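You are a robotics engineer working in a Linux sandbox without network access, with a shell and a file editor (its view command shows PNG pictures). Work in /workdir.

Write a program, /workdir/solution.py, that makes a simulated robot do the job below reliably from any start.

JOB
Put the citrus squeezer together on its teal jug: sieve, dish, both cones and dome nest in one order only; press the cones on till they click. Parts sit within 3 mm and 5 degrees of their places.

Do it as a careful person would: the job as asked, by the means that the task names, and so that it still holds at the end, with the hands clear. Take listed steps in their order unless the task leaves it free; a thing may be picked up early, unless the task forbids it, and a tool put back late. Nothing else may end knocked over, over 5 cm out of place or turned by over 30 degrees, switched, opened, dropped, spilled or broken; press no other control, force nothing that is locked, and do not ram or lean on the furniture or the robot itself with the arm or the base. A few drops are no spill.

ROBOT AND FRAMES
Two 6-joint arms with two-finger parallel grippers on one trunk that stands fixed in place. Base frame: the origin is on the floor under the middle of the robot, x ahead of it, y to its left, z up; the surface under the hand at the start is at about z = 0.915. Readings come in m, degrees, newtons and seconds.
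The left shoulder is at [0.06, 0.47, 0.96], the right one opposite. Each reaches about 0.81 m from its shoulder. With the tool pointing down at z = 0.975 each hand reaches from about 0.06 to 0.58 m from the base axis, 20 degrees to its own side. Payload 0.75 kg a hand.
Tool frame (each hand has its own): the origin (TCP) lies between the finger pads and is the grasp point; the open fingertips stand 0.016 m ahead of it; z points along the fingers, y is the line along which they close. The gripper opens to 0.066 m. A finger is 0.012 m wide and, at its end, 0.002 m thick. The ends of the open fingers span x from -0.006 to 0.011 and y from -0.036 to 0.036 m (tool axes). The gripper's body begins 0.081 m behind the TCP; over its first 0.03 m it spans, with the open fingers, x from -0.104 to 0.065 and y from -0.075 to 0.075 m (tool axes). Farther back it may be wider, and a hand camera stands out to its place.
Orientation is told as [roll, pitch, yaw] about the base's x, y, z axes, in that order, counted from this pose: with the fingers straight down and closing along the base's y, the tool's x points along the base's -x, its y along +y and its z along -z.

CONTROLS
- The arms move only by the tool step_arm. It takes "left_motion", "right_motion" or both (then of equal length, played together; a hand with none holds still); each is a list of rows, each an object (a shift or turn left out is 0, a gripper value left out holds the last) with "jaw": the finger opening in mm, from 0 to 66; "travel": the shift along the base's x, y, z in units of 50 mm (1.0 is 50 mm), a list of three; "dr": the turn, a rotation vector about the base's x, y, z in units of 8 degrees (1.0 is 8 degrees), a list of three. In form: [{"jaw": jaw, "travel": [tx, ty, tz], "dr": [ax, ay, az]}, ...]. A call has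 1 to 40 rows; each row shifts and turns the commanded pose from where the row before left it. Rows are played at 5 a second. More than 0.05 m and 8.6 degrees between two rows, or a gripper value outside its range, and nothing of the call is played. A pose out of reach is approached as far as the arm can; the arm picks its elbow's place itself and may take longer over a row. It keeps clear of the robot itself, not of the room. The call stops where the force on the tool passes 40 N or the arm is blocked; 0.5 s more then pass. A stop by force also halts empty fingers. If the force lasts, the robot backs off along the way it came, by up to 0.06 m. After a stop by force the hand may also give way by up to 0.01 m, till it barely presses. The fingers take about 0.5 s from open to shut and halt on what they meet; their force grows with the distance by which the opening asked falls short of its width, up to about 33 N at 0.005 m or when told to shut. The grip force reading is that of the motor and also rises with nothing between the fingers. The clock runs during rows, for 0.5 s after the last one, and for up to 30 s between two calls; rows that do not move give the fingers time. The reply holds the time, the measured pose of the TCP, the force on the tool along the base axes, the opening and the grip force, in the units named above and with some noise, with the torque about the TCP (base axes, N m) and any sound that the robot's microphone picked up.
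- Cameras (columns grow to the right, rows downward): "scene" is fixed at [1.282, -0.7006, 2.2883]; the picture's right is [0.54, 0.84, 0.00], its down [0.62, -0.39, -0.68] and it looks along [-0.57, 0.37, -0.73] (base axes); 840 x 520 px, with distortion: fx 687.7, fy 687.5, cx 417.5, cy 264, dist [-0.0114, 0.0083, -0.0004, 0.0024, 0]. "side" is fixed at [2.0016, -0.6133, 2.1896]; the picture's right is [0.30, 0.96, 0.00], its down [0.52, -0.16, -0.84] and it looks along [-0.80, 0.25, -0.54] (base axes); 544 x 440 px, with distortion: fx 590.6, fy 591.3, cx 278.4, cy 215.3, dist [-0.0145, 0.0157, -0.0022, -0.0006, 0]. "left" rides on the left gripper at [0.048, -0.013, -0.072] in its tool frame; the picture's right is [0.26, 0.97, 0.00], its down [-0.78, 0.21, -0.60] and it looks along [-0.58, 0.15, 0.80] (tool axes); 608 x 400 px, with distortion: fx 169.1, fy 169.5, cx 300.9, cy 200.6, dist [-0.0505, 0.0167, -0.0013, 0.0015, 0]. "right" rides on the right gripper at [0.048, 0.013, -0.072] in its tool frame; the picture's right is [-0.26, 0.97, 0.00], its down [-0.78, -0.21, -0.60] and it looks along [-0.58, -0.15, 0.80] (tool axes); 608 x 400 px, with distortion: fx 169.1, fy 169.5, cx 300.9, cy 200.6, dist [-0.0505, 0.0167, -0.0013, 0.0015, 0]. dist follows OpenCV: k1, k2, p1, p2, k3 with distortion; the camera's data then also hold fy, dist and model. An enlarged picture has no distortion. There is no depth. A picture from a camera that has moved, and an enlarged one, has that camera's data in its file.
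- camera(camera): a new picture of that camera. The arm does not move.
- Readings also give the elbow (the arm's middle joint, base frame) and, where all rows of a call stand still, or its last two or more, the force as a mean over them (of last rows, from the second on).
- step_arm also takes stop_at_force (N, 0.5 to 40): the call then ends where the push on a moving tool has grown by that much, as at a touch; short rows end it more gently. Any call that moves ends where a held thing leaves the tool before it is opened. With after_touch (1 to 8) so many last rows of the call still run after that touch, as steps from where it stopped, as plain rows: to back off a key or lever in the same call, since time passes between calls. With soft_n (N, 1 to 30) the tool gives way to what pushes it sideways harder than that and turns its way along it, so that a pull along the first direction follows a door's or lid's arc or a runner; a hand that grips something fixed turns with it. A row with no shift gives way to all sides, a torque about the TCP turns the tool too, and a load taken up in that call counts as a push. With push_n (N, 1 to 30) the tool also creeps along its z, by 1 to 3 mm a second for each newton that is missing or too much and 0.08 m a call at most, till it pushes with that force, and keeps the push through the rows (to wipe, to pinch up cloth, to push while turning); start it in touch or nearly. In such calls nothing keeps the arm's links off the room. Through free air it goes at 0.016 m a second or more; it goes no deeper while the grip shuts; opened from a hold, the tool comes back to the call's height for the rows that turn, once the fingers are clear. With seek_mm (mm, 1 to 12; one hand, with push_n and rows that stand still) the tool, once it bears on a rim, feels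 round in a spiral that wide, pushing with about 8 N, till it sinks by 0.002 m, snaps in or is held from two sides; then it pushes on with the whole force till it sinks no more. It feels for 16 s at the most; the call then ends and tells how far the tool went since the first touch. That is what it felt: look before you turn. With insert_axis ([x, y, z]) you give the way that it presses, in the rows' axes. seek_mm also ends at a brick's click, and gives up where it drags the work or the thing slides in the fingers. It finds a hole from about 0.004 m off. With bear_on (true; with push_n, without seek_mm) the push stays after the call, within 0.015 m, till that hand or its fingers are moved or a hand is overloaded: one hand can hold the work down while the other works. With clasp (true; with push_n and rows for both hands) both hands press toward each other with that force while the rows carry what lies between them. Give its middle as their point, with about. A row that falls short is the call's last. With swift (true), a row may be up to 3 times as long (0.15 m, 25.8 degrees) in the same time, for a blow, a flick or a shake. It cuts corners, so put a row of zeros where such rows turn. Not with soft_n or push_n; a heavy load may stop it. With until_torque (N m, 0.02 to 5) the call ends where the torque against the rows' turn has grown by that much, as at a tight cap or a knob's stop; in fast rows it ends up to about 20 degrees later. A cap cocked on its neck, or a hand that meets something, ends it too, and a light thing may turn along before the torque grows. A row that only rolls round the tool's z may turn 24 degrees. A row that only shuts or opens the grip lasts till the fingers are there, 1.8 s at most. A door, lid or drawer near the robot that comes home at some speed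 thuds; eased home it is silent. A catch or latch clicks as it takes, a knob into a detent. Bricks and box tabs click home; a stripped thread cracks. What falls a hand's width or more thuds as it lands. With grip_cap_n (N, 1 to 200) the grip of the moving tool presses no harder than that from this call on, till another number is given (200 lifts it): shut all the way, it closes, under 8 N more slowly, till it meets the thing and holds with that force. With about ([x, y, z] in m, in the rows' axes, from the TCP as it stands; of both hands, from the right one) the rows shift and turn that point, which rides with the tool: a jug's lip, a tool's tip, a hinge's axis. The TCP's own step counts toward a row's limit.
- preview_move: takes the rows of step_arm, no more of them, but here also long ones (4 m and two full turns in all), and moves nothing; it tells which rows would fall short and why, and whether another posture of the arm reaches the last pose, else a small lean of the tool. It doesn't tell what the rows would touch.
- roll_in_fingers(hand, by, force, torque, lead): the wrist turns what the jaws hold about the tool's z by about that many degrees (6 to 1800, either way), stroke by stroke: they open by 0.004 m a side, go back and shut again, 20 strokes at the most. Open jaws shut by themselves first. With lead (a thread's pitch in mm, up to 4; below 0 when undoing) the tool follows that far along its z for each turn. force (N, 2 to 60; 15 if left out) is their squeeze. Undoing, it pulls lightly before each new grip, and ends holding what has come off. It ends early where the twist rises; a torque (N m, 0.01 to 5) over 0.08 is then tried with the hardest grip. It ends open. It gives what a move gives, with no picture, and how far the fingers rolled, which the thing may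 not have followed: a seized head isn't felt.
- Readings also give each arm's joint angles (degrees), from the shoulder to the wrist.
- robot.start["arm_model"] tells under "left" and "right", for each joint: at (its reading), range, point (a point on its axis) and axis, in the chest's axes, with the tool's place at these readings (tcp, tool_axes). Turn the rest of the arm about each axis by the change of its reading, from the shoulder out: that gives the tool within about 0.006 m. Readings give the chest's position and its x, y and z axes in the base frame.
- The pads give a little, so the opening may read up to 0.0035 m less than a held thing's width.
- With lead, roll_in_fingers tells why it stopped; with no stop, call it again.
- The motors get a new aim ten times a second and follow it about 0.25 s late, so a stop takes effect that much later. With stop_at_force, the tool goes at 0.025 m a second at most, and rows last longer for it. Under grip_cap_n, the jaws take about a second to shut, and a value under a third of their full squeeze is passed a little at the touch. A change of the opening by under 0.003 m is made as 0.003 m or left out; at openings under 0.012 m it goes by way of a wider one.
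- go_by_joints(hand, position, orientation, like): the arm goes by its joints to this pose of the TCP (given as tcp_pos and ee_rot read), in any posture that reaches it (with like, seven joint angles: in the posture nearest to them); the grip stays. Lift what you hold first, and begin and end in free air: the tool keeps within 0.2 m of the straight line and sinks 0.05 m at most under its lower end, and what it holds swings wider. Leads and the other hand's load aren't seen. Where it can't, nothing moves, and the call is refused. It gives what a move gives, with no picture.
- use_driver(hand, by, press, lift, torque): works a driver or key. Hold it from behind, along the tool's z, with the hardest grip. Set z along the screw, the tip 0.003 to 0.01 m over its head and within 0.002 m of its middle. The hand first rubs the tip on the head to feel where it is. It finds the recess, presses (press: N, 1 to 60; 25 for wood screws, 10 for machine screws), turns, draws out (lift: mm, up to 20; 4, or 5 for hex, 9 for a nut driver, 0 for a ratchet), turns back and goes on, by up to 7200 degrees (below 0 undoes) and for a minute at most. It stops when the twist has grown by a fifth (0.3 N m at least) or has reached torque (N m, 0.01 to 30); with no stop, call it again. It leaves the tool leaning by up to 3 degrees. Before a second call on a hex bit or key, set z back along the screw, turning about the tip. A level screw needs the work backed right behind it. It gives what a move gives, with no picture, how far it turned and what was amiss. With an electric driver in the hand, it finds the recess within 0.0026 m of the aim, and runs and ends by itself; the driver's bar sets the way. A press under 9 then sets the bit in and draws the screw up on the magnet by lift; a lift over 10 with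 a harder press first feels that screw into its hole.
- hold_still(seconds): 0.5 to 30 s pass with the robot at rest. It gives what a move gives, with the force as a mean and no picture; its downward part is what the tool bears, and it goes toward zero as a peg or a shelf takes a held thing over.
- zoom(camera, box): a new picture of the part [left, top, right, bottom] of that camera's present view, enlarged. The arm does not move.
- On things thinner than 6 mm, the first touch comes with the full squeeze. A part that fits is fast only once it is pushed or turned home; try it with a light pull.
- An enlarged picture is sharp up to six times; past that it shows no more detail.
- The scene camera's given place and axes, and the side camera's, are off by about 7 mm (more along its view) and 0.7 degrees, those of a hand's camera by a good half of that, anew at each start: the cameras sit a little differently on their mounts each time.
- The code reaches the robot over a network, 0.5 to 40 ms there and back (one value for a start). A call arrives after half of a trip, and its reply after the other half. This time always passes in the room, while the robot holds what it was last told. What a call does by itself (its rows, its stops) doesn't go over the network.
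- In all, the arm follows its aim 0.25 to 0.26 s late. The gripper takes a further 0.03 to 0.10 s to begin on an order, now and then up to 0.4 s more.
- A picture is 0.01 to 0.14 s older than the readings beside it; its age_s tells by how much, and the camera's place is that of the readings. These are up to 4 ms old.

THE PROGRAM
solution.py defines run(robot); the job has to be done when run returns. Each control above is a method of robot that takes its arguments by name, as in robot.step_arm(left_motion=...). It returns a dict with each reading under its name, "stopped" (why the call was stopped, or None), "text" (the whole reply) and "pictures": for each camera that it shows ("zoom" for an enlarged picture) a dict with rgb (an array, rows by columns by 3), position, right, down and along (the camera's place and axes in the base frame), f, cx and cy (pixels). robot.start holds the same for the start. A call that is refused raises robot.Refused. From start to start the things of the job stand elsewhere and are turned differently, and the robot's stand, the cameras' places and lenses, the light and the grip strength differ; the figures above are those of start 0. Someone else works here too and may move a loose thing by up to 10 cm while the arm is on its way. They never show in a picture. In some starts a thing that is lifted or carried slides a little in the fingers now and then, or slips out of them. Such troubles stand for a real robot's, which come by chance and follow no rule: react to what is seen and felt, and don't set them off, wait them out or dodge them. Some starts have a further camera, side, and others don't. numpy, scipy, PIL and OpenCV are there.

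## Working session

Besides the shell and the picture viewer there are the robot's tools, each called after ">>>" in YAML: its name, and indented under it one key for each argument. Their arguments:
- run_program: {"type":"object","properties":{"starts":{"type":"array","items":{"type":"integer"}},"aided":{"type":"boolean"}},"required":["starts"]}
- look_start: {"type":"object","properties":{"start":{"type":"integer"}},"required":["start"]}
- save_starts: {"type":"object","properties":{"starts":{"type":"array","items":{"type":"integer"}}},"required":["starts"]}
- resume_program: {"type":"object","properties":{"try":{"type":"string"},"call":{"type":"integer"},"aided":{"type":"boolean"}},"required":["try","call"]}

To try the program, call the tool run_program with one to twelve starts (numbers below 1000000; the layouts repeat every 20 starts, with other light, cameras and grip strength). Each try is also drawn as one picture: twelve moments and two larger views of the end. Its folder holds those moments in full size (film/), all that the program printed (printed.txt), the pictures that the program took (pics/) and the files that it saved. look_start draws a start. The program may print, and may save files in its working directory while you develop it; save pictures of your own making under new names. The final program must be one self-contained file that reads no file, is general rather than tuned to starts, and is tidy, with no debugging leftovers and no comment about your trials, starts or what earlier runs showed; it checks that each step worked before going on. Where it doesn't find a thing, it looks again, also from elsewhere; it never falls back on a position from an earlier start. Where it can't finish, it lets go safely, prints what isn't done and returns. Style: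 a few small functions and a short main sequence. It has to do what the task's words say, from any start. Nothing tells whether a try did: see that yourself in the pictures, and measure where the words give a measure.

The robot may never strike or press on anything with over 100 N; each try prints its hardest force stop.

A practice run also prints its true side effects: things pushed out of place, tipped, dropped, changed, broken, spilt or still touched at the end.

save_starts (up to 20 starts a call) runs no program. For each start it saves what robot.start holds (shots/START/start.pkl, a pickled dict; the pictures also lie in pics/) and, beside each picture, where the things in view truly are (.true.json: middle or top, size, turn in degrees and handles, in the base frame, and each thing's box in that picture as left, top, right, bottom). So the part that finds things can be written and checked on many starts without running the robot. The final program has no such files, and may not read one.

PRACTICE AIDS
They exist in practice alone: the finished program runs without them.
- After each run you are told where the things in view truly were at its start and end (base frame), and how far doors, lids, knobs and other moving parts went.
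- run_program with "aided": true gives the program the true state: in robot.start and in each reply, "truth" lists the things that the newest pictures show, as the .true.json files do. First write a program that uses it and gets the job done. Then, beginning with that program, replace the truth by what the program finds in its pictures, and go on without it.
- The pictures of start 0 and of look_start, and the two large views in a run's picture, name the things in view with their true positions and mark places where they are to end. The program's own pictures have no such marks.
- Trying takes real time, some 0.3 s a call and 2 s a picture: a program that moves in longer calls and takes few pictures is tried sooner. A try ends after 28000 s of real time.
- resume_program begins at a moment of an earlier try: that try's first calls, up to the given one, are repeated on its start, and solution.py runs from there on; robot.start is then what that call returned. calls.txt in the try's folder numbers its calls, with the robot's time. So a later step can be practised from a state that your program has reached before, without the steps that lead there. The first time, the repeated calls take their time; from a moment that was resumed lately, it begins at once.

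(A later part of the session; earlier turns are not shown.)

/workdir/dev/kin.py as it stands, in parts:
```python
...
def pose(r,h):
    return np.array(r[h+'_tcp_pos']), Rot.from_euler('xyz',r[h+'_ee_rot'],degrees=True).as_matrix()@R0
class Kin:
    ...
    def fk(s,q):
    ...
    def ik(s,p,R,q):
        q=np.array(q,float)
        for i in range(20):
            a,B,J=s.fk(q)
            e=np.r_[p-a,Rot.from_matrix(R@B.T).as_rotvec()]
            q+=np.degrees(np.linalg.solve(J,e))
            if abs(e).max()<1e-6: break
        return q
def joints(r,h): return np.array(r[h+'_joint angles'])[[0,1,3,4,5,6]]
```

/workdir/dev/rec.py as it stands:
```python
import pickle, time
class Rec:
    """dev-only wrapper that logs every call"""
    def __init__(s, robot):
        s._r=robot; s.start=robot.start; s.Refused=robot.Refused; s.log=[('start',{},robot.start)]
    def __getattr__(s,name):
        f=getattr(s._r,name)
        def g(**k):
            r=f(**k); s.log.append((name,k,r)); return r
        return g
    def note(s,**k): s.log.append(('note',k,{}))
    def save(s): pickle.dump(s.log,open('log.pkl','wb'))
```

View /workdir/dev/a.png

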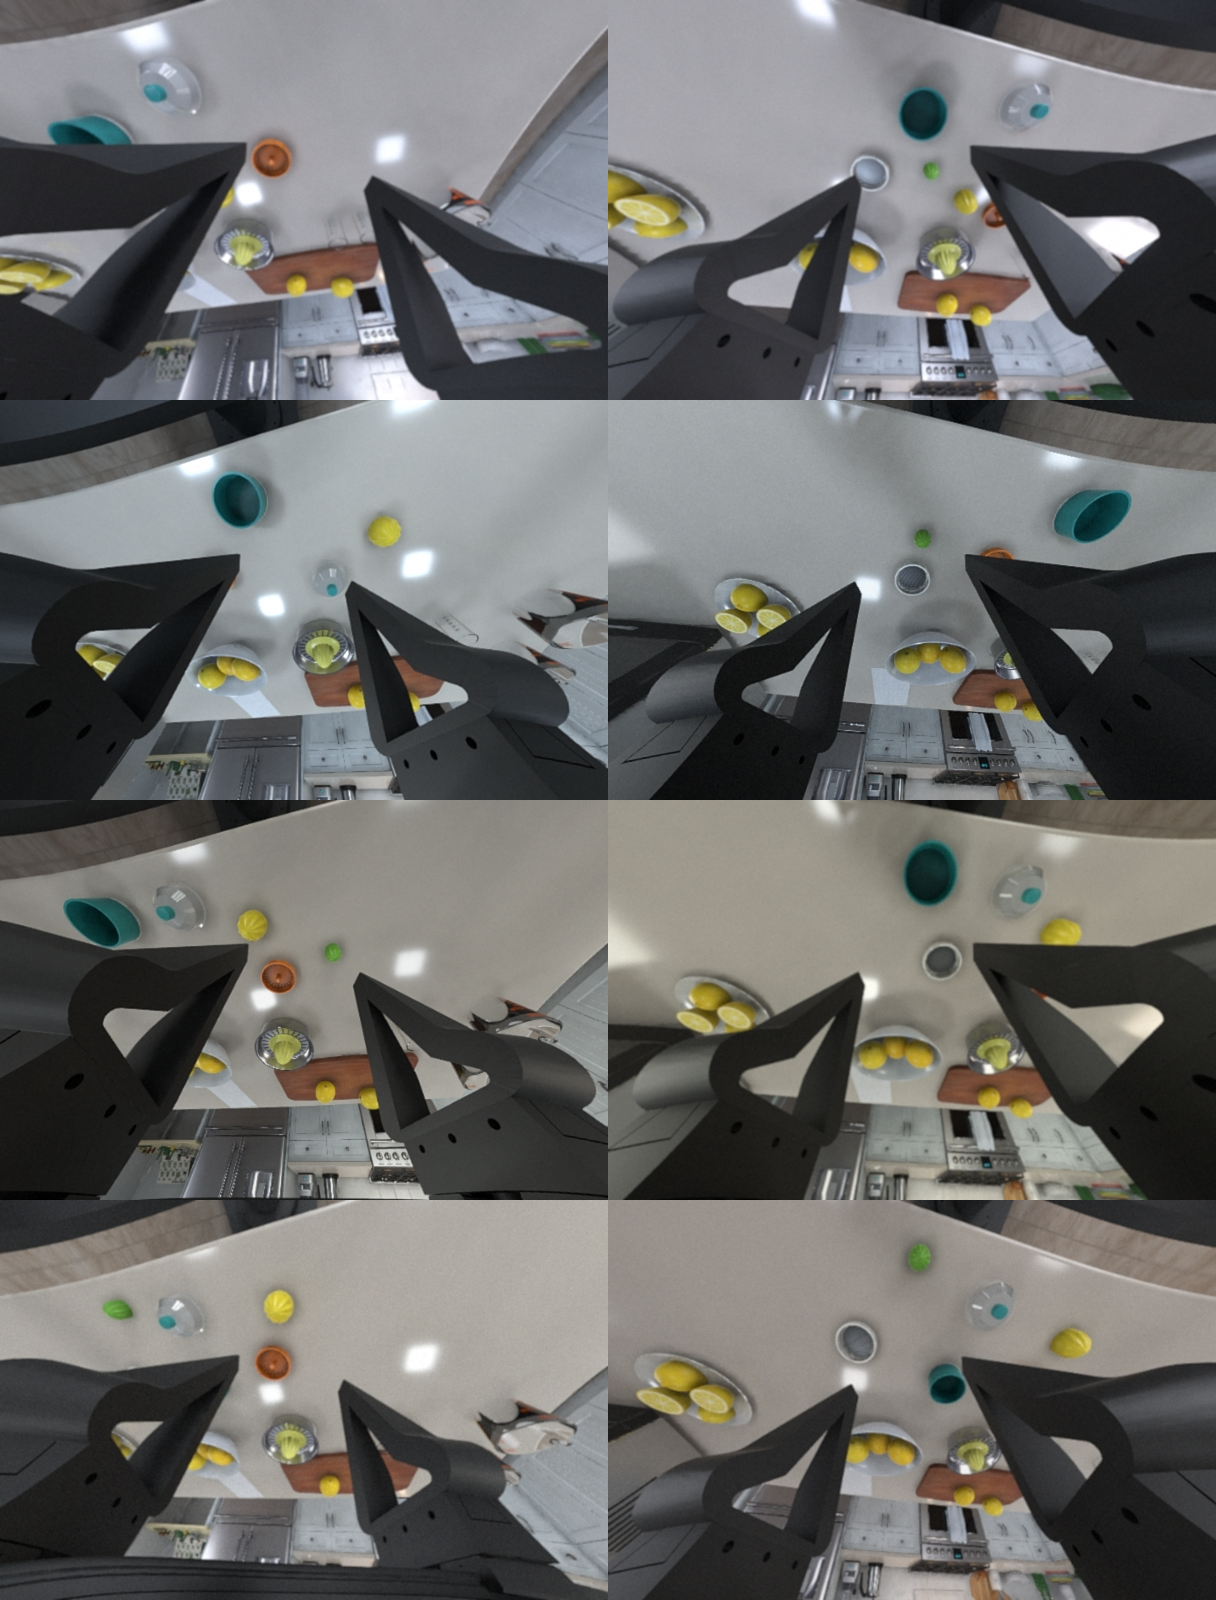

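```bash
cd /workdir; cat > dev/an3.py <<'E'
import sys; sys.path.insert(0,'dev')
from kin import *
np.set_printoptions(precision=2,suppress=True,linewidth=220)
for d in ('runs/005_start2',):
    log=pickle.load(open(d+'/log.pkl','rb')); h='right'; K=Kin(log[0][2],h); q0=None
    for i,(n,k,r) in enumerate(log):
        if n=='note':
            st=log[i-1][2]; p,R=pose(st,h); qr=K.ik(p,R,joints(st,h)); pc,Rc,J=K.fk(k['q'])
            az=np.arctan2(p[1]+.47,p[0]-.06); Z=Rot.from_euler('z',-az).as_matrix()
            if q0 is not None: print(Z@(p-pc)*1000, Z@Rot.from_matrix(R@Rc.T).as_rotvec(degrees=True), 'dq',qr-q0, 'dp',Z@(p-p0)*1000, round(st['clock']-t0,2))
            q0=qr;p0=p;t0=st['clock']
print(st['text'])
E
python dev/an3.py
```

```text
[-4.47 -1.28 -2.14] [0.4  0.88 0.33] dq [ 0.06  0.25 -0.33  0.03 -0.13  0.64] dp [1.72 0.65 0.1 ] 0.8
[-2.5  -1.44 -0.97] [0.71 0.25 0.4 ] dq [ 0.01  0.32 -0.35  0.74 -0.89  0.05] dp [4.19 2.24 0.8 ] 0.8
[-3.71 -1.97 -2.19] [0.52 0.64 0.36] dq [ 0.16  0.28 -0.17  0.08 -0.03  0.36] dp [ 1.    1.87 -1.6 ] 0.7
[-4.09 -1.75 -2.12] [0.3  0.42 0.42] dq [ 0.24  0.05  0.15  0.09 -0.72  0.3 ] dp [ 1.82  2.61 -0.3 ] 0.8
[-4.42 -2.19 -2.05] [0.44 0.58 0.49] dq [ 0.03  0.34 -0.42  0.55 -0.04  0.09] dp [ 1.87  1.96 -0.3 ] 0.7
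[-2.09  0.21 -2.32] [0.89 0.28 0.39] dq [-0.    0.03 -0.07 -0.    0.04  0.  ] dp [ 0.14 -0.01  0.1 ] 0.7
[-0.45  1.29 -3.39] [0.93 0.11 0.22] dq [ 0.01 -0.05  0.16 -0.46  0.    0.06] dp [-0.56 -1.32 -0.7 ] 0.8
[ 0.4   1.92 -5.07] [0.97 0.34 0.65] dq [-0.18  0.06 -0.03  0.01  0.52 -0.82] dp [-1.35 -1.78 -1.3 ] 0.7
[ 1.31  1.9  -7.64] [1.   0.47 0.69] dq [-0.17 -0.01  0.29 -0.24  0.14 -0.37] dp [-1.3  -2.42 -2.2 ] 0.7
[  1.2    2.56 -10.22] [1.03 0.88 0.62] dq [-0.07 -0.04  0.25 -0.37  0.5  -0.12] dp [-2.33 -1.75 -2.2 ] 0.8
[  1.78   2.49 -13.7 ] [1.05 1.1  0.56] dq [-0.15 -0.02  0.46 -0.32  0.07 -0.24] dp [-1.64 -2.49 -3.1 ] 0.7
[  1.95   2.42 -15.08] [1.06 1.5  0.5 ] dq [-0.15  0.02 -0.07 -0.34  0.75 -0.22] dp [-2.05 -2.49 -1.  ] 0.8
[  2.08   2.71 -19.47] [1.05 1.81 0.45] dq [-0.1  -0.06  0.67 -0.36 -0.01 -0.19] dp [-2.1  -2.14 -4.  ] 0.7
[  2.35   2.28 -19.56] [0.95 1.8  0.45] dq [-0.17 -0.25  0.24 -0.39  0.29 -0.32] dp [-1.97 -2.86  0.3 ] 0.7
[  2.99   1.77 -19.35] [0.94 1.49 0.31] dq [-0.18 -0.38  0.48 -0.37 -0.12 -0.17] dp [-1.6  -2.95  0.6 ] 0.8
[  2.38   1.56 -18.94] [0.9  1.78 0.76] dq [-0.25 -0.24  0.06 -0.05  0.77 -0.93] dp [-2.85 -2.66  0.8 ] 0.7
[  2.5    1.47 -18.54] [0.89 1.56 0.73] dq [-0.15 -0.43  0.51 -0.34 -0.   -0.25] dp [-2.13 -2.53  0.8 ] 0.7
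[  2.08   1.93 -18.24] [0.84 1.84 0.59] dq [-0.05 -0.21  0.03 -0.47  0.75 -0.04] dp [-2.69 -1.98  0.7 ] 0.8
[  2.51   1.55 -18.44] [0.82 1.6  0.56] dq [-0.18 -0.37  0.52 -0.33 -0.09 -0.29] dp [-1.83 -2.83  0.2 ] 0.7
[ -0.19  -0.33 -17.84] [0.63 2.13 0.6 ] dq [-0.02  0.06 -0.2   0.23  0.36  0.05] dp [-0.43  0.56  0.2 ] 0.7
[ -2.38  -2.13 -17.04] [0.29 2.33 0.65] dq [ 0.05 -0.05  0.03  0.04 -0.07  0.12] dp [0.07 0.64 0.4 ] 0.8
[ -2.8   -2.02 -13.54] [0.52 2.07 0.58] dq [ 0.09  0.02 -0.47  0.53 -0.11  0.32] dp [1.85 2.54 3.1 ] 0.7
[ -2.92  -1.77 -11.85] [0.3  1.67 0.68] dq [ 0.25 -0.   -0.04  0.09 -0.65  0.29] dp [2.14 2.67 1.3 ] 0.7
[ -4.23  -2.29 -10.26] [0.49 1.6  0.72] dq [ 0.01 -0.05 -0.04  0.6  -0.28  0.1 ] dp [0.94 1.9  1.2 ] 0.8
[-4.02 -1.34 -6.47] [0.44 1.1  0.22] dq [ 0.39  0.01 -0.41 -0.15 -0.38  1.13] dp [2.46 3.35 3.4 ] 0.7
[-4.67 -2.66 -4.18] [0.35 0.9  0.32] dq [ 0.    0.02 -0.23  0.35 -0.28  0.02] dp [1.58 1.1  1.9 ] 0.8
[-4.51 -2.37 -1.5 ] [0.52 0.4  0.37] dq [ 0.11 -0.   -0.17  0.53 -0.62  0.2 ] dp [2.4 2.7 2.3] 0.7
[-4.92 -3.06 -2.12] [0.24 0.6  0.47] dq [ 0.15  0.34 -0.31  0.09 -0.13  0.17] dp [ 1.82  1.72 -1.  ] 0.7
[-5.37 -3.11 -1.64] [0.4  0.68 0.53] dq [ 0.08  0.26 -0.36  0.53 -0.11  0.16] dp [1.77 2.35 0.1 ] 0.8
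[-4.95 -2.77 -1.57] [0.2  0.77 0.69] dq [ 0.23  0.46 -0.6   0.15 -0.07  0.21] dp [ 2.65  2.73 -0.3 ] 0.7
[-4.51 -2.58 -1.99] [0.53 0.84 0.26] dq [ 0.15  0.44 -0.45  0.37 -0.22  0.81] dp [ 2.65  2.58 -0.8 ] 0.7
[-2.74 -1.6  -0.62] [0.63 0.2  0.23] dq [ 0.24  0.27 -0.29  0.36 -0.91  0.41] dp [3.98 3.35 1.  ] 0.8
[-4.07 -2.27 -1.95] [0.35 0.58 0.34] dq [ 0.15  0.25 -0.11  0.09 -0.06  0.17] dp [ 0.86  1.73 -1.7 ] 0.7
[-1.67  0.19 -2.32] [0.81 0.29 0.23] dq [ 0.01  0.05 -0.08 -0.01  0.03  0.01] dp [0.22 0.06 0.  ] 0.7
[ 0.3   2.11 -2.79] [0.92 0.01 0.72] dq [-0.06 -0.03  0.05  0.05  0.02 -0.77] dp [-0.24 -0.48 -0.1 ] 0.8
[ 0.39  1.64 -4.87] [0.98 0.54 0.55] dq [-0.19  0.08 -0.09 -0.35  0.83 -0.12] dp [-2.11 -2.88 -1.7 ] 0.7
[ 0.98  2.41 -6.94] [1.1  0.66 0.53] dq [-0.1  -0.09  0.33 -0.23  0.18 -0.22] dp [-1.62 -1.63 -1.7 ] 0.7
[  0.5    0.96 -12.62] [0.86 1.19 0.52] dq [-0.24 -0.05  0.82 -0.49  0.05 -0.4 ] dp [-2.68 -3.87 -5.3 ] 0.8
[  1.88   1.36 -13.6 ] [0.7  1.2  0.56] dq [-0.05  0.02 -0.02 -0.5   0.31 -0.24] dp [-0.84 -2.03 -0.6 ] 0.7
clock: 34.4
left_tcp_pos: [0.3011, 0.4506, 1.1548]
left_ee_rot: [-0.7, 0.7, 0.2]
left_contact_force: [3.6, -0.1, 0.2]
left_moment: [0.01, -0.02, 0.04]
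left_gripper_width: 0.0659
left_gripper_force: 0.0
left_joint angles: [4.0, -19.0, 0.0, 91.3, 0.8, 108.4, 4.4]
left_elbow: [0.0191, 0.4731, 1.263]
right_tcp_pos: [0.4533, -0.0517, 1.0344]
right_ee_rot: [0.8, -28.8, 46.8]
right_contact_force: [8.7, 10.4, 2.5]
right_moment: [0.26, -0.12, -0.03]
right_gripper_width: 0.0659
right_gripper_force: 0.1
right_joint angles: [46.4, 24.4, 0.0, 65.5, 1.1, 61.4, -0.9]
right_elbow: [0.1831, -0.3409, 1.2091]
right joints allow a turn about the tool's z of: [170.0, -170.0]
chest position: [-0.0002, -0.0001, 0.9599]
chest axes: [[1.0, 0.0, 0.0], [0.0, 1.0, 0.0], [0.0, 0.0, 1.0]]
```

```bash
mkdir -p /workdir/dev/src; cd /workdir; cat > dev/src/a_head.py <<'E'
"""Puts the citrus squeezer together on its jug: sieve, dish, lime cone, lemon cone, dome.

Every part is a body of revolution, and its place is found by fitting its outline to a picture.
The arms' readings hold only over short ways, so each grasp and each setting-down is steered
by the camera on the hand that does it. Lengths are in metres and angles in degrees.
"""
from dataclasses import dataclass

import cv2
import numpy as np
from scipy.ndimage import gaussian_filter1d
from scipy.spatial.transform import Rotation

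TABLE = 0.915
UP = np.array([0.0, 0.0, 1.0])
TOOL_DOWN = np.diag([-1.0, 1.0, -1.0])
TIPS = 0.016          # the fingertips stand this far ahead of the tool point
HAND_LENGTH = 0.2     # wrist to tool point
ARM_REACH = 0.58      # shoulder to wrist, a little short of a straight elbow
TRAVEL_HEIGHT = TABLE + 0.22


class Trouble(Exception):
    """A step has not worked."""


def length(v):
    return np.linalg.norm(v, axis=-1)


def unit(v):
    return v / np.maximum(length(v), 1e-12)[..., None]


def turn(vector):
    """The matrix of a rotation vector given in radians."""
    return Rotation.from_rotvec(vector).as_matrix()


def turn_between(a, b):
    """The rotation vector, in radians, that takes orientation a to orientation b."""
    return Rotation.from_matrix(b @ a.T).as_rotvec()


def frame(axis):
    """Rows of a right-handed frame whose third row is the axis."""
    first = unit(np.cross([0, 1, 0] if abs(axis[1]) < 0.9 else [1, 0, 0], axis))
    return np.array([first, np.cross(axis, first), axis])


def tool_axes(heading, tilt):
    """The tool pointing down, tilted outward along the heading, with the fingers closing level."""
    return Rotation.from_euler('yz', [-tilt, heading], degrees=True).as_matrix() @ TOOL_DOWN


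E
cat > dev/src/d_arm.py <<'E'
class Linkage:
    """Kinematics of one arm."""
    JOINTS = [0, 1, 3, 4, 5, 6]

    def __init__(self, start, side):
        model, chest = start['arm_model'][side], np.array(start['chest position'])
        self.zero = np.array(model['at'])[self.JOINTS]
        self.points = np.array(model['point'])[self.JOINTS] + chest
        self.axes = unit(np.array(model['axis'], float)[self.JOINTS])
        self.tcp, self.tool = np.array(model['tcp']) + chest, np.array(model['tool_axes']).T

    def forward(self, angles):
        """Tool point, tool axes and Jacobian."""
        rotation, shift, axes, points = np.eye(3), np.zeros(3), [], []
        for axis, point, step in zip(self.axes, self.points, turn(self.axes * np.radians(angles - self.zero)[:, None])):
            axes.append(rotation @ axis)
            points.append(rotation @ point + shift)
            shift, rotation = shift + rotation @ (point - step @ point), rotation @ step
        tcp = rotation @ self.tcp + shift
        return tcp, rotation @ self.tool, np.c_[np.cross(axes, tcp - points), axes].T

    def inverse(self, tcp, axes, angles):
        for _ in range(12):
            here, turned, jacobian = self.forward(angles)
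            error = np.r_[tcp - here, turn_between(turned, axes)]
            if length(error) < 1e-5:
                break
            step = np.linalg.solve(jacobian.T @ jacobian + 1e-5 * np.eye(6), jacobian.T @ error)
            angles = angles + np.degrees(step).clip(-15, 15)
        return angles


class Arm:
    """One arm. Its soft joints rest short of their aims, so the aims are set ahead by that much."""
    PLAY = np.array([0.15, 1.0, 0.4, 0.25, 0.25, 0.25])

    def __init__(self, robot, side):
        self.robot, self.side, self.linkage = robot, side, Linkage(robot.start, side)
        self.shoulder = self.linkage.points[1]
        self.lean = np.eye(3)       # from the tool's orientation as read to the true one
        self.read(robot.start)
        self.aim = self.angles      # the joints' aims
        self.way = np.zeros(6)      # the way each joint was last driven
        self.play = self.PLAY.copy()

    def read(self, reply):
        self.reply, self.width = reply, reply[self.side + '_gripper_width']
        self.tcp = np.array(reply[self.side + '_tcp_pos'])
        self.read_axes = Rotation.from_euler('xyz', reply[self.side + '_ee_rot'], degrees=True).as_matrix() @ TOOL_DOWN
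        angles = np.array(reply[self.side + '_joint angles'])[Linkage.JOINTS]
        self.angles = self.linkage.inverse(self.tcp, self.read_axes, angles)

    @property
    def axes(self):
        return self.lean @ self.read_axes

    def play_rows(self, rows, **options):
        self.read(self.robot.step_arm(**{self.side + '_motion': rows}, **options))

    def grip(self, opening):
        self.play_rows([{'jaw': 1000 * opening}, {}])

    def move(self, tcp, axes, stride=0.02, **options):
        """Goes in a straight line, once, without checking where it ends."""
        shift, spin = tcp - self.tcp, turn_between(self.axes, axes)
        count = min(40, int(max(length(shift) / stride, np.degrees(length(spin)) / 4)) + 1)
        sag = self.aim - self.angles - self.way * self.play
        first_way, first_angles, angles, rows = self.way, self.angles, self.angles, []
        for share in np.linspace(0, 1, count + 1)[1:]:
            goal = self.linkage.inverse(self.tcp + share * shift, self.lean.T @ turn(share * spin) @ self.axes, angles)
            self.way = np.where(abs(goal - angles) > 0.15 * self.play / count, np.sign(goal - angles), self.way)
            angles, aim = goal, goal + sag + self.way * self.play
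            (a, from_axes, _), (b, to_axes, _) = self.linkage.forward(self.aim), self.linkage.forward(aim)
            parts = int(max(length(b - a) / 0.049, np.degrees(length(turn_between(from_axes, to_axes))) / 8)) + 1
            rows += parts * [{'travel': list((b - a) / 0.05 / parts),
                              'dr': list(np.degrees(turn_between(from_axes, to_axes)) / 8 / parts)}]
            self.aim = aim
        for k in range(0, len(rows), 40):
            self.play_rows(rows[k:k + 40], **options)
        if self.reply['stopped']:
            self.aim = self.angles + sag
        elif length(shift) < 0.015:
            short = (angles - self.angles) * self.way * (self.way * first_way < 0)
            self.play = (self.play + 0.3 * short).clip(0.4 * self.PLAY, 1.8 * self.PLAY)

    def settle(self, tcp, axes, tolerance=0.001, **options):
        """Goes to a pose and corrects until the readings agree."""
        for _ in range(6):
            self.move(tcp, axes, **options)
            if self.reply['stopped']:
                raise Trouble(f'the {self.side} arm was stopped: {self.reply["stopped"]}')
            if length(tcp - self.tcp) < tolerance:
                break

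    def bearing(self, point):
        """Heading and level distance from the shoulder."""
        x, y = point[:2] - self.shoulder[:2]
        return np.degrees(np.arctan2(y, x)), np.hypot(x, y)

    def reaches(self, tcp, axes):
        return length(tcp - HAND_LENGTH * axes[:, 2] - self.shoulder) < ARM_REACH

    def within_reach(self, tcp, axes):
        """The orientation, tilted outward as far as it takes to reach the point."""
        outward = unit(np.cross(tcp - self.shoulder, UP))
        for _ in range(60):
            if self.reaches(tcp, axes):
                break
            axes = turn(np.radians(1) * outward) @ axes
        return axes

    def rise(self):
        top = np.r_[self.tcp[:2], TRAVEL_HEIGHT]
        if self.tcp[2] < TRAVEL_HEIGHT - 0.03:
            self.move(top, self.within_reach(top, self.axes))

    def look_at(self, spot):
        """Goes, high above the things, to where the camera sees the spot past the fingers."""
        heading, distance = self.bearing(spot)
        tcp = self.shoulder + (spot - self.shoulder) * min(distance - 0.04, 0.54) / distance
        tcp[2] = TRAVEL_HEIGHT
        self.rise()
        self.settle(tcp, self.within_reach(tcp, tool_axes(heading, 15)), 0.015)

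    def park(self):
        self.rise()
        self.settle(np.array([0.3, self.shoulder[1], TRAVEL_HEIGHT + 0.02]), tool_axes(0, 0), 0.03)


E
cat dev/rec.py dev/src/a_head.py dev/src/d_arm.py > solution.py
cat >> solution.py <<'E'
def run(robot):
    robot=Rec(robot); np.set_printoptions(precision=2,suppress=True,linewidth=200)
    arms=[Arm(robot,s) for s in('left','right')]
    for a in arms: a.park()
    pic=robot.start['pictures']['scene']
    P=np.array([[x,y,z] for x in(.25,.65) for y in(-.48,.42) for z in (.915,1.0)])
    d=(P-pic['position'])@np.array([pic['right'],pic['down'],pic['along']]).T; uv=d[:,:2]/d[:,2:]*pic['f']+[pic['cx'],pic['cy']]
    H,W=pic['rgb'].shape[:2]
    box=[int(v) for v in np.r_[uv.min(0),uv.max(0)].clip(0,[W,H,W,H])]
    robot.note(kind='scene'); robot.zoom(camera='scene',box=box)
    rng=np.random.default_rng(0)
    for a,sg in zip(arms,(1,-1)):
        for spot in((.40,.22),(.45,.0)):
            a.look_at(np.array([spot[0],spot[1]*sg,TABLE]))
            robot.note(kind='look',hand=a.side,reply=a.reply); robot.zoom(camera=a.side,box=[0,0,608,400])
        robot.note(kind='tips',hand=a.side,reply=a.reply); robot.zoom(camera=a.side,box=[150,70,454,270])
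        p=a.tcp.copy(); R=a.axes
        for k in range(3):
            p=p+rng.normal(size=3)*.002; es=[]
            for i in range(6):
                a.move(p,R); es.append(length(a.tcp-p)*1000)
                if es[-1]<.5: break
            print(np.array(es),a.play)
        a.park()
    robot.save()
E
python -c "import solution"
```

```text
(no output)
```

>>> run_program:
  starts: [20,21,22,23]
  aided: true

```text
start 20: the program ran to its end; ended at 49 s after 42 calls; force stops 0; side effects: none; picture: runs/006_start20/film.png
truly, at the start (base frame, m): teal squeezer jug middle [0.466, 0.243, 0.938], turned 10.0 degrees; white pulp sieve middle [0.451, -0.158, 0.925], turned 75.0 degrees; orange pip dish middle [0.514, -0.042, 0.929], turned 104.0 degrees; clear dome middle [0.393, 0.076, 0.946], turned 57.0 degrees; green lime cone middle [0.503, 0.082, 0.932], turned 105.0 degrees; yellow lemon cone middle [0.378, 0.239, 0.94], turned -88.0 degrees
truly, at the end (base frame, m): teal squeezer jug middle [0.466, 0.243, 0.938], turned 10.0 degrees; white pulp sieve middle [0.451, -0.158, 0.925], turned 75.0 degrees; orange pip dish middle [0.514, -0.042, 0.929], turned 104.0 degrees; clear dome middle [0.393, 0.076, 0.946], turned 57.0 degrees; green lime cone middle [0.503, 0.082, 0.932], turned 105.0 degrees; yellow lemon cone middle [0.378, 0.239, 0.94], turned -88.0 degrees; lemon flesh middle [0.683, -0.498, 0.958], slid to 0.0 (shut 0.0, open 0.02); lemon half middle [0.683, -0.498, 0.94], turned -90.0 degrees
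truly, parts that move: lemon flesh slides from 0 (shut) to 20 (open) mm: 0 at the start, 0 to 0 on the way, 0 at the end
[0.79 0.5  1.82 0.96 1.   1.89] [0.16 1.06 0.46 0.19 0.28 0.26]
[1.41 3.38 5.88 1.51 0.96 2.59] [0.14 1.22 0.34 0.13 0.1  0.21]
[5.66 3.61 1.9  1.6  1.71 1.51] [0.06 1.24 0.35 0.16 0.1  0.12]
[3.31 0.37] [0.15 1.17 0.55 0.11 0.26 0.13]
[0.57 1.86 0.76 7.07 4.68 0.92] [0.18 1.3  0.24 0.22 0.22 0.24]
[0.4] [0.17 1.31 0.24 0.22 0.24 0.24]

start 21: the program ran to its end; ended at 54 s after 48 calls; force stops 0; side effects: none; picture: runs/006_start21/film.png
truly, at the start (base frame, m): teal squeezer jug middle [0.491, -0.036, 0.938], turned -13.0 degrees; white pulp sieve middle [0.41, -0.318, 0.925], turned 63.0 degrees; orange pip dish middle [0.354, 0.038, 0.929], turned -120.0 degrees; clear dome middle [0.503, -0.151, 0.946], turned -1.0 degrees; green lime cone middle [0.412, -0.149, 0.932], turned 36.0 degrees; yellow lemon cone middle [0.41, 0.212, 0.94], turned 120.0 degrees; lemon middle [0.671, -0.17, 0.98], turned -48.0 degrees; lemon middle [0.678, -0.227, 0.955], turned -73.0 degrees; juicer reamer middle [0.667, 0.023, 0.978], turned -100.0 degrees; lemon bowl middle [0.682, -0.226, 0.957], turned -77.0 degrees; lemon middle [0.695, -0.28, 0.978], turned -80.0 degrees; juicer bowl middle [0.666, 0.023, 0.938], turned -100.0 degrees
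truly, at the end (base frame, m): teal squeezer jug middle [0.491, -0.036, 0.938], turned -13.0 degrees; white pulp sieve middle [0.41, -0.318, 0.925], turned 63.0 degrees; orange pip dish middle [0.354, 0.038, 0.929], turned -120.0 degrees; clear dome middle [0.503, -0.151, 0.946], turned -1.0 degrees; green lime cone middle [0.412, -0.149, 0.932], turned 36.0 degrees; yellow lemon cone middle [0.41, 0.212, 0.94], turned 120.0 degrees; lemon flesh middle [0.633, -0.598, 0.958], slid to 0.0 (shut 0.0, open 0.02); lemon half middle [0.633, -0.598, 0.94], turned -90.0 degrees; measuring cup middle [0.661, 0.528, 0.958], turned 68.0 degrees
truly, parts that move: lemon flesh slides from 0 (shut) to 20 (open) mm: 0 at the start, 0 to 0 on the way, 0 at the end
[1.27 1.36 2.81 2.24 1.35 6.29] [0.14 0.96 0.54 0.15 0.2  0.17]
[4.25 1.92 1.59 1.35 2.2  1.69] [0.1  1.13 0.49 0.15 0.39 0.16]
[2.47 1.53 1.26 1.54 0.69 2.66] [0.17 1.42 0.72 0.1  0.45 0.21]
[4.21 2.09 1.2  3.91 1.22 1.53] [0.06 1.23 0.51 0.17 0.26 0.1 ]
[2.02 1.11 4.1  2.73 2.71 2.49] [0.07 1.21 0.59 0.19 0.24 0.11]
[2.76 2.4  0.45] [0.09 1.23 0.21 0.12 0.1  0.12]

start 22: the program ran to its end; ended at 53 s after 47 calls; force stops 0; side effects: none; picture: runs/006_start22/film.png
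truly, at the start (base frame, m): teal squeezer jug middle [0.453, -0.054, 0.938], turned -167.0 degrees; white pulp sieve middle [0.489, -0.246, 0.925], turned -71.0 degrees; orange pip dish middle [0.506, 0.124, 0.929], turned 106.0 degrees; clear dome middle [0.385, -0.193, 0.946], turned 97.0 degrees; green lime cone middle [0.343, -0.09, 0.932], turned 151.0 degrees; yellow lemon cone middle [0.379, 0.111, 0.94], turned -67.0 degrees; lemon middle [0.671, -0.17, 0.98], turned -48.0 degrees; juicer reamer middle [0.667, 0.023, 0.978], turned -100.0 degrees
truly, at the end (base frame, m): teal squeezer jug middle [0.453, -0.054, 0.938], turned -167.0 degrees; white pulp sieve middle [0.489, -0.246, 0.925], turned -71.0 degrees; orange pip dish middle [0.506, 0.124, 0.929], turned 106.0 degrees; clear dome middle [0.385, -0.193, 0.946], turned 97.0 degrees; green lime cone middle [0.343, -0.09, 0.932], turned 151.0 degrees; yellow lemon cone middle [0.379, 0.111, 0.94], turned -67.0 degrees; lemon flesh middle [0.633, -0.598, 0.958], slid to 0.0 (shut 0.0, open 0.02); lemon half middle [0.633, -0.598, 0.94], turned -90.0 degrees; measuring cup middle [0.661, 0.528, 0.958], turned 68.0 degrees
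truly, parts that move: lemon flesh slides from 0 (shut) to 20 (open) mm: 0 at the start, 0 to 0 on the way, 0 at the end
[1.01 3.22 4.91 3.49 0.82 1.21] [0.14 1.06 0.19 0.22 0.11 0.17]
[0.71 1.53 2.04 1.83 2.06 2.09] [0.08 1.15 0.41 0.18 0.22 0.17]
[4.51 0.07] [0.08 1.15 0.16 0.21 0.1  0.15]
[4.44 0.53 2.84 1.93 1.58 6.72] [0.19 1.29 0.16 0.22 0.1  0.12]
[2.37 1.02 2.41 4.79 2.87 3.11] [0.16 1.32 0.24 0.16 0.23 0.11]
[2.02 0.81 1.58 4.78 1.55 3.43] [0.08 1.24 0.26 0.1  0.14 0.1 ]

start 23: the program ran to its end; ended at 54 s after 51 calls; force stops 0; side effects: none; picture: runs/006_start23/film.png
truly, at the start (base frame, m): teal squeezer jug middle [0.39, -0.21, 0.938], turned 22.0 degrees; white pulp sieve middle [0.36, -0.396, 0.925], turned 149.0 degrees; orange pip dish middle [0.532, 0.017, 0.929], turned 150.0 degrees; clear dome middle [0.381, -0.1, 0.946], turned 174.0 degrees; green lime cone middle [0.425, -0.018, 0.932], turned 1.0 degrees; yellow lemon cone middle [0.514, -0.169, 0.94], turned 113.0 degrees; lemon middle [0.671, -0.319, 0.98], turned -48.0 degrees; measuring cup middle [0.661, 0.378, 0.958], turned 68.0 degrees; juicer reamer middle [0.667, -0.127, 0.978], turned -100.0 degrees; juicer bowl middle [0.666, -0.127, 0.938], turned -100.0 degrees
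truly, at the end (base frame, m): teal squeezer jug middle [0.39, -0.21, 0.938], turned 22.0 degrees; white pulp sieve middle [0.36, -0.396, 0.925], turned 149.0 degrees; orange pip dish middle [0.532, 0.017, 0.929], turned 150.0 degrees; clear dome middle [0.381, -0.1, 0.946], turned 174.0 degrees; green lime cone middle [0.425, -0.018, 0.932], turned 1.0 degrees; yellow lemon cone middle [0.514, -0.169, 0.94], turned 113.0 degrees; measuring cup middle [0.661, 0.378, 0.958], turned 68.0 degrees; lemon middle [0.695, -0.43, 0.978], turned -80.0 degrees; lemon middle [0.678, -0.377, 0.955], turned -73.0 degrees; lemon middle [0.671, -0.319, 0.98], turned -48.0 degrees; lemon bowl middle [0.682, -0.376, 0.957], turned -77.0 degrees
[1.5  4.41 1.93 3.54 3.61 1.1 ] [0.14 1.11 0.23 0.12 0.12 0.16]
[1.63 1.45 2.55 1.17 1.74 1.07] [0.16 1.14 0.29 0.16 0.19 0.32]
[0.57 1.07 1.28 1.56 2.41 2.15] [0.16 1.16 0.26 0.1  0.11 0.15]
[3.09 1.01 0.59 0.85 1.27 0.42] [0.15 1.24 0.65 0.1  0.24 0.2 ]
[1.69 0.84 1.58 1.21 4.02 3.23] [0.14 1.08 0.33 0.11 0.13 0.11]
[4.13 2.27 1.66 2.23 1.12 1.31] [0.09 1.08 0.46 0.1  0.11 0.19]
```

```bash
cd /workdir; cat > dev/an4.py <<'E'
import sys; sys.path.insert(0,'dev')
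from kin import *
np.set_printoptions(precision=2,suppress=True,linewidth=220,formatter={'float':lambda v:'%5.2f'%v})
log=pickle.load(open(sys.argv[1]+'/log.pkl','rb'))
for h in('left','right'):
    K=Kin(log[0][2],h); pc,Rc=pose(log[0][2],h); q0=None
    for n,k,r in log:
        if n=='step_arm' and h+'_motion' in k:
            for row in k[h+'_motion']:
                pc=pc+np.array(row.get('travel',[0,0,0]))*.05; Rc=Rot.from_rotvec(np.array(row.get('dr',[0,0,0]))*8,degrees=True).as_matrix()@Rc
            p,R=pose(r,h); qr=K.ik(p,R,joints(r,h)); qc=K.ik(pc,Rc,qr)
            if q0 is not None and len(k[h+'_motion'])<3: print('dc',qc-qc0,'dq',qr-q0,'lead',qc-qr,np.round(np.array(r[h+'_contact_force'])))
            else: print('big lead',qc-qr)
            q0=qr;qc0=qc
E
python dev/an4.py runs/006_start22
```

```text
big lead [ 0.92  0.46  0.93 -0.90 -1.16  0.64]
big lead [ 0.65  0.83 -0.16 -1.12 -1.03  0.34]
big lead [ 0.62  0.42 -0.42 -0.95 -0.18  0.42]
dc [-0.00  0.26 -0.68  0.00  0.42 -0.00] dq [ 0.04  0.53 -1.09 -0.02  0.56  0.04] lead [ 0.58  0.15 -0.01 -0.93 -0.31  0.38] [-11.00 14.00 -10.00]
dc [-0.34 -2.27  1.21  0.02 -0.64 -0.04] dq [-0.14 -0.14  0.75  0.32 -0.31 -0.07] lead [ 0.38 -1.99  0.46 -1.23 -0.64  0.40] [13.00 -16.00 11.00]
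dc [ 0.34 -0.14 -0.93 -0.80  0.57  0.03] dq [ 0.01  0.12 -1.68 -0.57  1.37 -0.03] lead [ 0.71 -2.25  1.21 -1.47 -1.44  0.46] [-0.00  0.00 -6.00]
dc [ 0.09 -0.26  1.67  0.61 -1.39  0.56] dq [ 0.30 -0.48  2.40 -0.11 -2.02  0.46] lead [ 0.49 -2.02  0.47 -0.75 -0.81  0.55] [14.00 -17.00 10.00]
dc [-0.51  2.31 -1.37  0.37  1.03 -0.66] dq [-0.22  0.16 -0.95  0.62  0.79 -0.52] lead [ 0.21  0.13  0.05 -1.00 -0.57  0.41] [-11.00 12.00 -10.00]
dc [ 0.01  0.06 -0.10 -0.81  0.04  0.32] dq [-0.05  0.03 -0.05 -0.44  0.02 -0.10] lead [ 0.26  0.17 -0.00 -1.37 -0.56  0.83] [-10.00 12.00 -10.00]
dc [ 0.41  0.42 -0.83  0.62  0.41  0.28] dq [ 0.14  0.15 -0.41 -0.02  0.06  0.49] lead [ 0.54  0.44 -0.42 -0.73 -0.20  0.62] [-12.00 15.00 -12.00]
dc [-0.01  0.27 -0.42  0.19  0.35 -0.54] dq [ 0.01  0.54 -1.03  0.54  0.88 -0.11] lead [ 0.51  0.16  0.18 -1.08 -0.74  0.20] [-12.00 15.00 -11.00]
dc [-0.30 -2.40  0.99 -0.91 -0.75 -0.09] dq [-0.21 -0.14  0.31 -0.39 -0.47 -0.44] lead [ 0.42 -2.09  0.86 -1.60 -1.02  0.55] [ 8.00 -9.00  3.00]
dc [ 0.35 -0.14  0.29  0.04 -0.06  0.73] dq [ 0.21 -0.21  0.65 -0.46 -0.44  0.59] lead [ 0.56 -2.02  0.50 -1.10 -0.64  0.69] [14.00 -17.00 11.00]
dc [-0.18  0.08 -0.92  1.04  0.64 -0.49] dq [ 0.00 -0.15  0.07  1.00  0.08 -0.08] lead [ 0.38 -1.79 -0.49 -1.07 -0.08  0.28] [-1.00 -0.00 -6.00]
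dc [-0.03  2.43 -0.43 -0.74  0.30 -0.17] dq [-0.03  0.08 -0.52 -0.31  0.44 -0.18] lead [ 0.37  0.56 -0.40 -1.51 -0.22  0.29] [-6.00  7.00 -4.00]
dc [-0.40  0.05  1.35 -0.03 -0.93 -0.37] dq [-0.28  0.20  1.10 -0.26 -1.01 -0.51] lead [ 0.25  0.41 -0.15 -1.28 -0.14  0.43] [ 2.00 -3.00  6.00]
dc [-0.13 -0.15 -1.04  0.59  0.72  0.48] dq [-0.08  0.10 -1.04  0.11  0.94  0.20] lead [ 0.20  0.16 -0.15 -0.80 -0.36  0.72] [-12.00 13.00 -11.00]
big lead [ 1.44 -1.14  1.63 -1.26 -0.91  1.43]
big lead [ 1.13  0.25  0.87 -1.11 -0.80  1.09]
big lead [ 1.18  0.69  0.11 -1.49 -1.29  1.01]
big lead [ 0.68  0.33 -0.26 -0.94 -0.65  0.45]
dc [ 0.15 -2.77  2.02 -0.56 -0.96  0.64] dq [-0.02 -0.07  0.66  0.07 -0.59  0.07] lead [ 0.85 -2.37  1.10 -1.56 -1.02  1.02] [14.00 16.00  9.00]
dc [ 0.16 -0.69  0.56 -0.13  0.55  0.07] dq [ 0.32 -1.05  1.19 -0.50 -0.33  0.25] lead [ 0.69 -2.01  0.47 -1.19 -0.13  0.84] [12.00 14.00  8.00]
dc [-0.46  2.77 -1.76  0.95  0.47 -0.72] dq [ 0.02  0.14 -0.64  0.42  0.59 -0.30] lead [ 0.21  0.63 -0.66 -0.67 -0.26  0.41] [-12.00 -13.00 -11.00]
dc [-0.18  0.21  0.01 -0.60 -0.83  0.59] dq [-0.14  0.61 -0.73 -0.19  0.02  0.43] lead [ 0.18  0.23  0.08 -1.07 -1.10  0.57] [-10.00 -13.00 -9.00]
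dc [-0.03 -2.94  1.87  0.60 -0.15 -0.60] dq [-0.15 -0.35  0.92  0.25 -0.27 -0.34] lead [ 0.29 -2.36  1.03 -0.72 -0.98  0.31] [13.00 17.00 10.00]
dc [ 0.52 -0.04 -1.20 -0.50  0.91  0.29] dq [ 0.17  0.00 -1.54 -0.03  1.43  0.07] lead [ 0.64 -2.40  1.37 -1.19 -1.50  0.53] [ 2.00  2.00 -3.00]
dc [ 0.36 -1.24  4.09 -0.25 -2.73  0.36] dq [ 0.36 -1.06  3.86 -0.05 -2.90  0.33] lead [ 0.65 -2.58  1.60 -1.39 -1.33  0.57] [13.00 16.00  9.00]
dc [ 0.01 -0.17 -0.41 -0.20  0.57  0.03] dq [ 0.01 -0.45  0.31 -0.37 -0.14 -0.04] lead [ 0.65 -2.30  0.88 -1.23 -0.62  0.64] [ 8.00  9.00  3.00]
dc [ 0.00  2.85 -0.40  0.61  0.51  0.07] dq [ 0.10  0.17  0.06  0.37  0.36  0.05] lead [ 0.56  0.38  0.43 -0.99 -0.47  0.66] [-0.00 -2.00  1.00]
dc [-0.47  0.11 -0.46 -0.52  0.15  0.02] dq [-0.16  0.39 -0.14 -0.01  0.25  0.05] lead [ 0.24  0.10  0.11 -1.51 -0.57  0.64] [-11.00 -12.00 -8.00]
dc [ 0.39 -2.92 -0.31 -0.20 -0.61 -0.26] dq [ 0.08 -0.27 -0.69 -0.53 -0.23 -0.15] lead [ 0.56 -2.54  0.48 -1.17 -0.94  0.53] [ 5.00  5.00 -0.00]
dc [-0.02 -0.01  0.93  0.77  0.56  0.33] dq [-0.03 -0.39  0.50  0.53  0.08  0.10] lead [ 0.56 -2.16  0.91 -0.93 -0.46  0.76] [13.00 14.00  8.00]
dc [ 0.07 -0.17  0.87 -0.54 -0.86  0.09] dq [ 0.01 -0.15  0.50 -0.30 -0.14  0.04] lead [ 0.62 -2.18  1.29 -1.17 -1.18  0.80] [12.00 14.00  9.00]
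dc [ 0.06 -0.03  0.38  0.35 -0.26  0.05] dq [ 0.09 -0.01  0.39  0.23 -0.29  0.15] lead [ 0.59 -2.20  1.27 -1.05 -1.15  0.70] [13.00 16.00 10.00]
dc [-0.35 -0.01 -0.02 -0.35  0.03 -0.32] dq [-0.09 -0.29  0.76 -0.04 -0.57 -0.35] lead [ 0.33 -1.92  0.50 -1.35 -0.55  0.73] [10.00 15.00  7.00]
dc [ 0.35  2.92 -1.26 -0.11  1.22  0.45] dq [ 0.12  0.68 -0.71 -0.33  1.04  0.61] lead [ 0.55  0.33 -0.05 -1.13 -0.37  0.57] [-10.00 -14.00 -10.00]
dc [-0.31 -2.80 -0.07  0.49 -0.79 -0.56] dq [-0.21 -0.61  0.04  0.63 -0.64 -0.64] lead [ 0.46 -1.87 -0.16 -1.27 -0.52  0.65] [ 7.00 10.00  4.00]
dc [ 0.31  2.49 -0.11 -0.60  0.43  0.48] dq [ 0.17 -0.14 -0.08 -0.76  0.13  0.43] lead [ 0.60  0.76 -0.20 -1.11 -0.21  0.71] [ 1.00 -0.00  3.00]
big lead [ 1.04 -1.29  0.94 -1.22 -0.59  0.86]
```

```bash
cd /workdir; cat dev/rec.py dev/src/a_head.py dev/src/d_arm.py > solution.py
cat >> solution.py <<'E'
def run(robot):
    robot=Rec(robot); np.set_printoptions(precision=2,suppress=True,linewidth=200,formatter={'float':lambda v:'%5.2f'%v})
    a=Arm(robot,'right'); a.move(np.array([.53,-.47,1.12]),tool_axes(0,20))
    out=open('sweep.txt','w')
    def sweep(name,d,rot,n,pre):
        print(name,file=out)
        if pre: a.play_rows([{'travel':list(np.array(d)*pre/3/50),'dr':list(np.array(rot)*pre/3/8)}]*3)
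        p0,R0,q0=a.tcp,a.axes,a.angles
        for i in range(n):
            a.play_rows([{'travel':list(np.array(d)/50),'dr':list(np.array(rot)/8)}])
            print((a.tcp-p0)*1000-np.array(d)*(i+1),np.degrees(turn_between(R0,a.axes))-np.array(rot)*(i+1),a.angles-q0,np.round(a.reply['right_contact_force']),file=out)
    sweep('down',[0,0,-.25],[0,0,0],16,160)
    sweep('zero',[0,0,0],[0,0,0],6,0)
    sweep('down1',[0,0,-1],[0,0,0],12,0)
    sweep('y',[0,.25,0],[0,0,0],16,60)
    sweep('x',[-.25,0,0],[0,0,0],16,120)
    sweep('pitch',[0,0,0],[0,.1,0],12,50)
    out.close()
E
```

```text
(no output)
```

>>> run_program:
  starts: [20]
  aided: true

```text
start 20: the program ran to its end; ended at 67 s after 83 calls; force stops 0; side effects: none; picture: runs/007_start20/film.png
truly, at the start (base frame, m): teal squeezer jug middle [0.466, 0.243, 0.938], turned 10.0 degrees; white pulp sieve middle [0.451, -0.158, 0.925], turned 75.0 degrees; orange pip dish middle [0.514, -0.042, 0.929], turned 104.0 degrees; clear dome middle [0.393, 0.076, 0.946], turned 57.0 degrees; green lime cone middle [0.503, 0.082, 0.932], turned 105.0 degrees; yellow lemon cone middle [0.378, 0.239, 0.94], turned -88.0 degrees
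truly, at the end (base frame, m): teal squeezer jug middle [0.466, 0.243, 0.938], turned 10.0 degrees; white pulp sieve middle [0.451, -0.158, 0.925], turned 75.0 degrees; orange pip dish middle [0.514, -0.042, 0.929], turned 104.0 degrees; clear dome middle [0.393, 0.076, 0.946], turned 57.0 degrees; green lime cone middle [0.503, 0.082, 0.932], turned 105.0 degrees; yellow lemon cone middle [0.378, 0.239, 0.94], turned -88.0 degrees; lemon flesh middle [0.683, -0.498, 0.958], slid to 0.0 (shut 0.0, open 0.02); lemon half middle [0.683, -0.498, 0.94], turned -90.0 degrees; lemon plate middle [0.7, -0.545, 0.925], turned -90.0 degrees; lemon middle [0.745, -0.18, 0.978], turned -80.0 degrees; lemon middle [0.728, -0.127, 0.955], turned -73.0 degrees; lemon bowl middle [0.732, -0.126, 0.957], turned -77.0 degrees
truly, parts that move: lemon flesh slides from 0 (shut) to 20 (open) mm: 0 at the start, 0 to 0 on the way, 0 at the end
```

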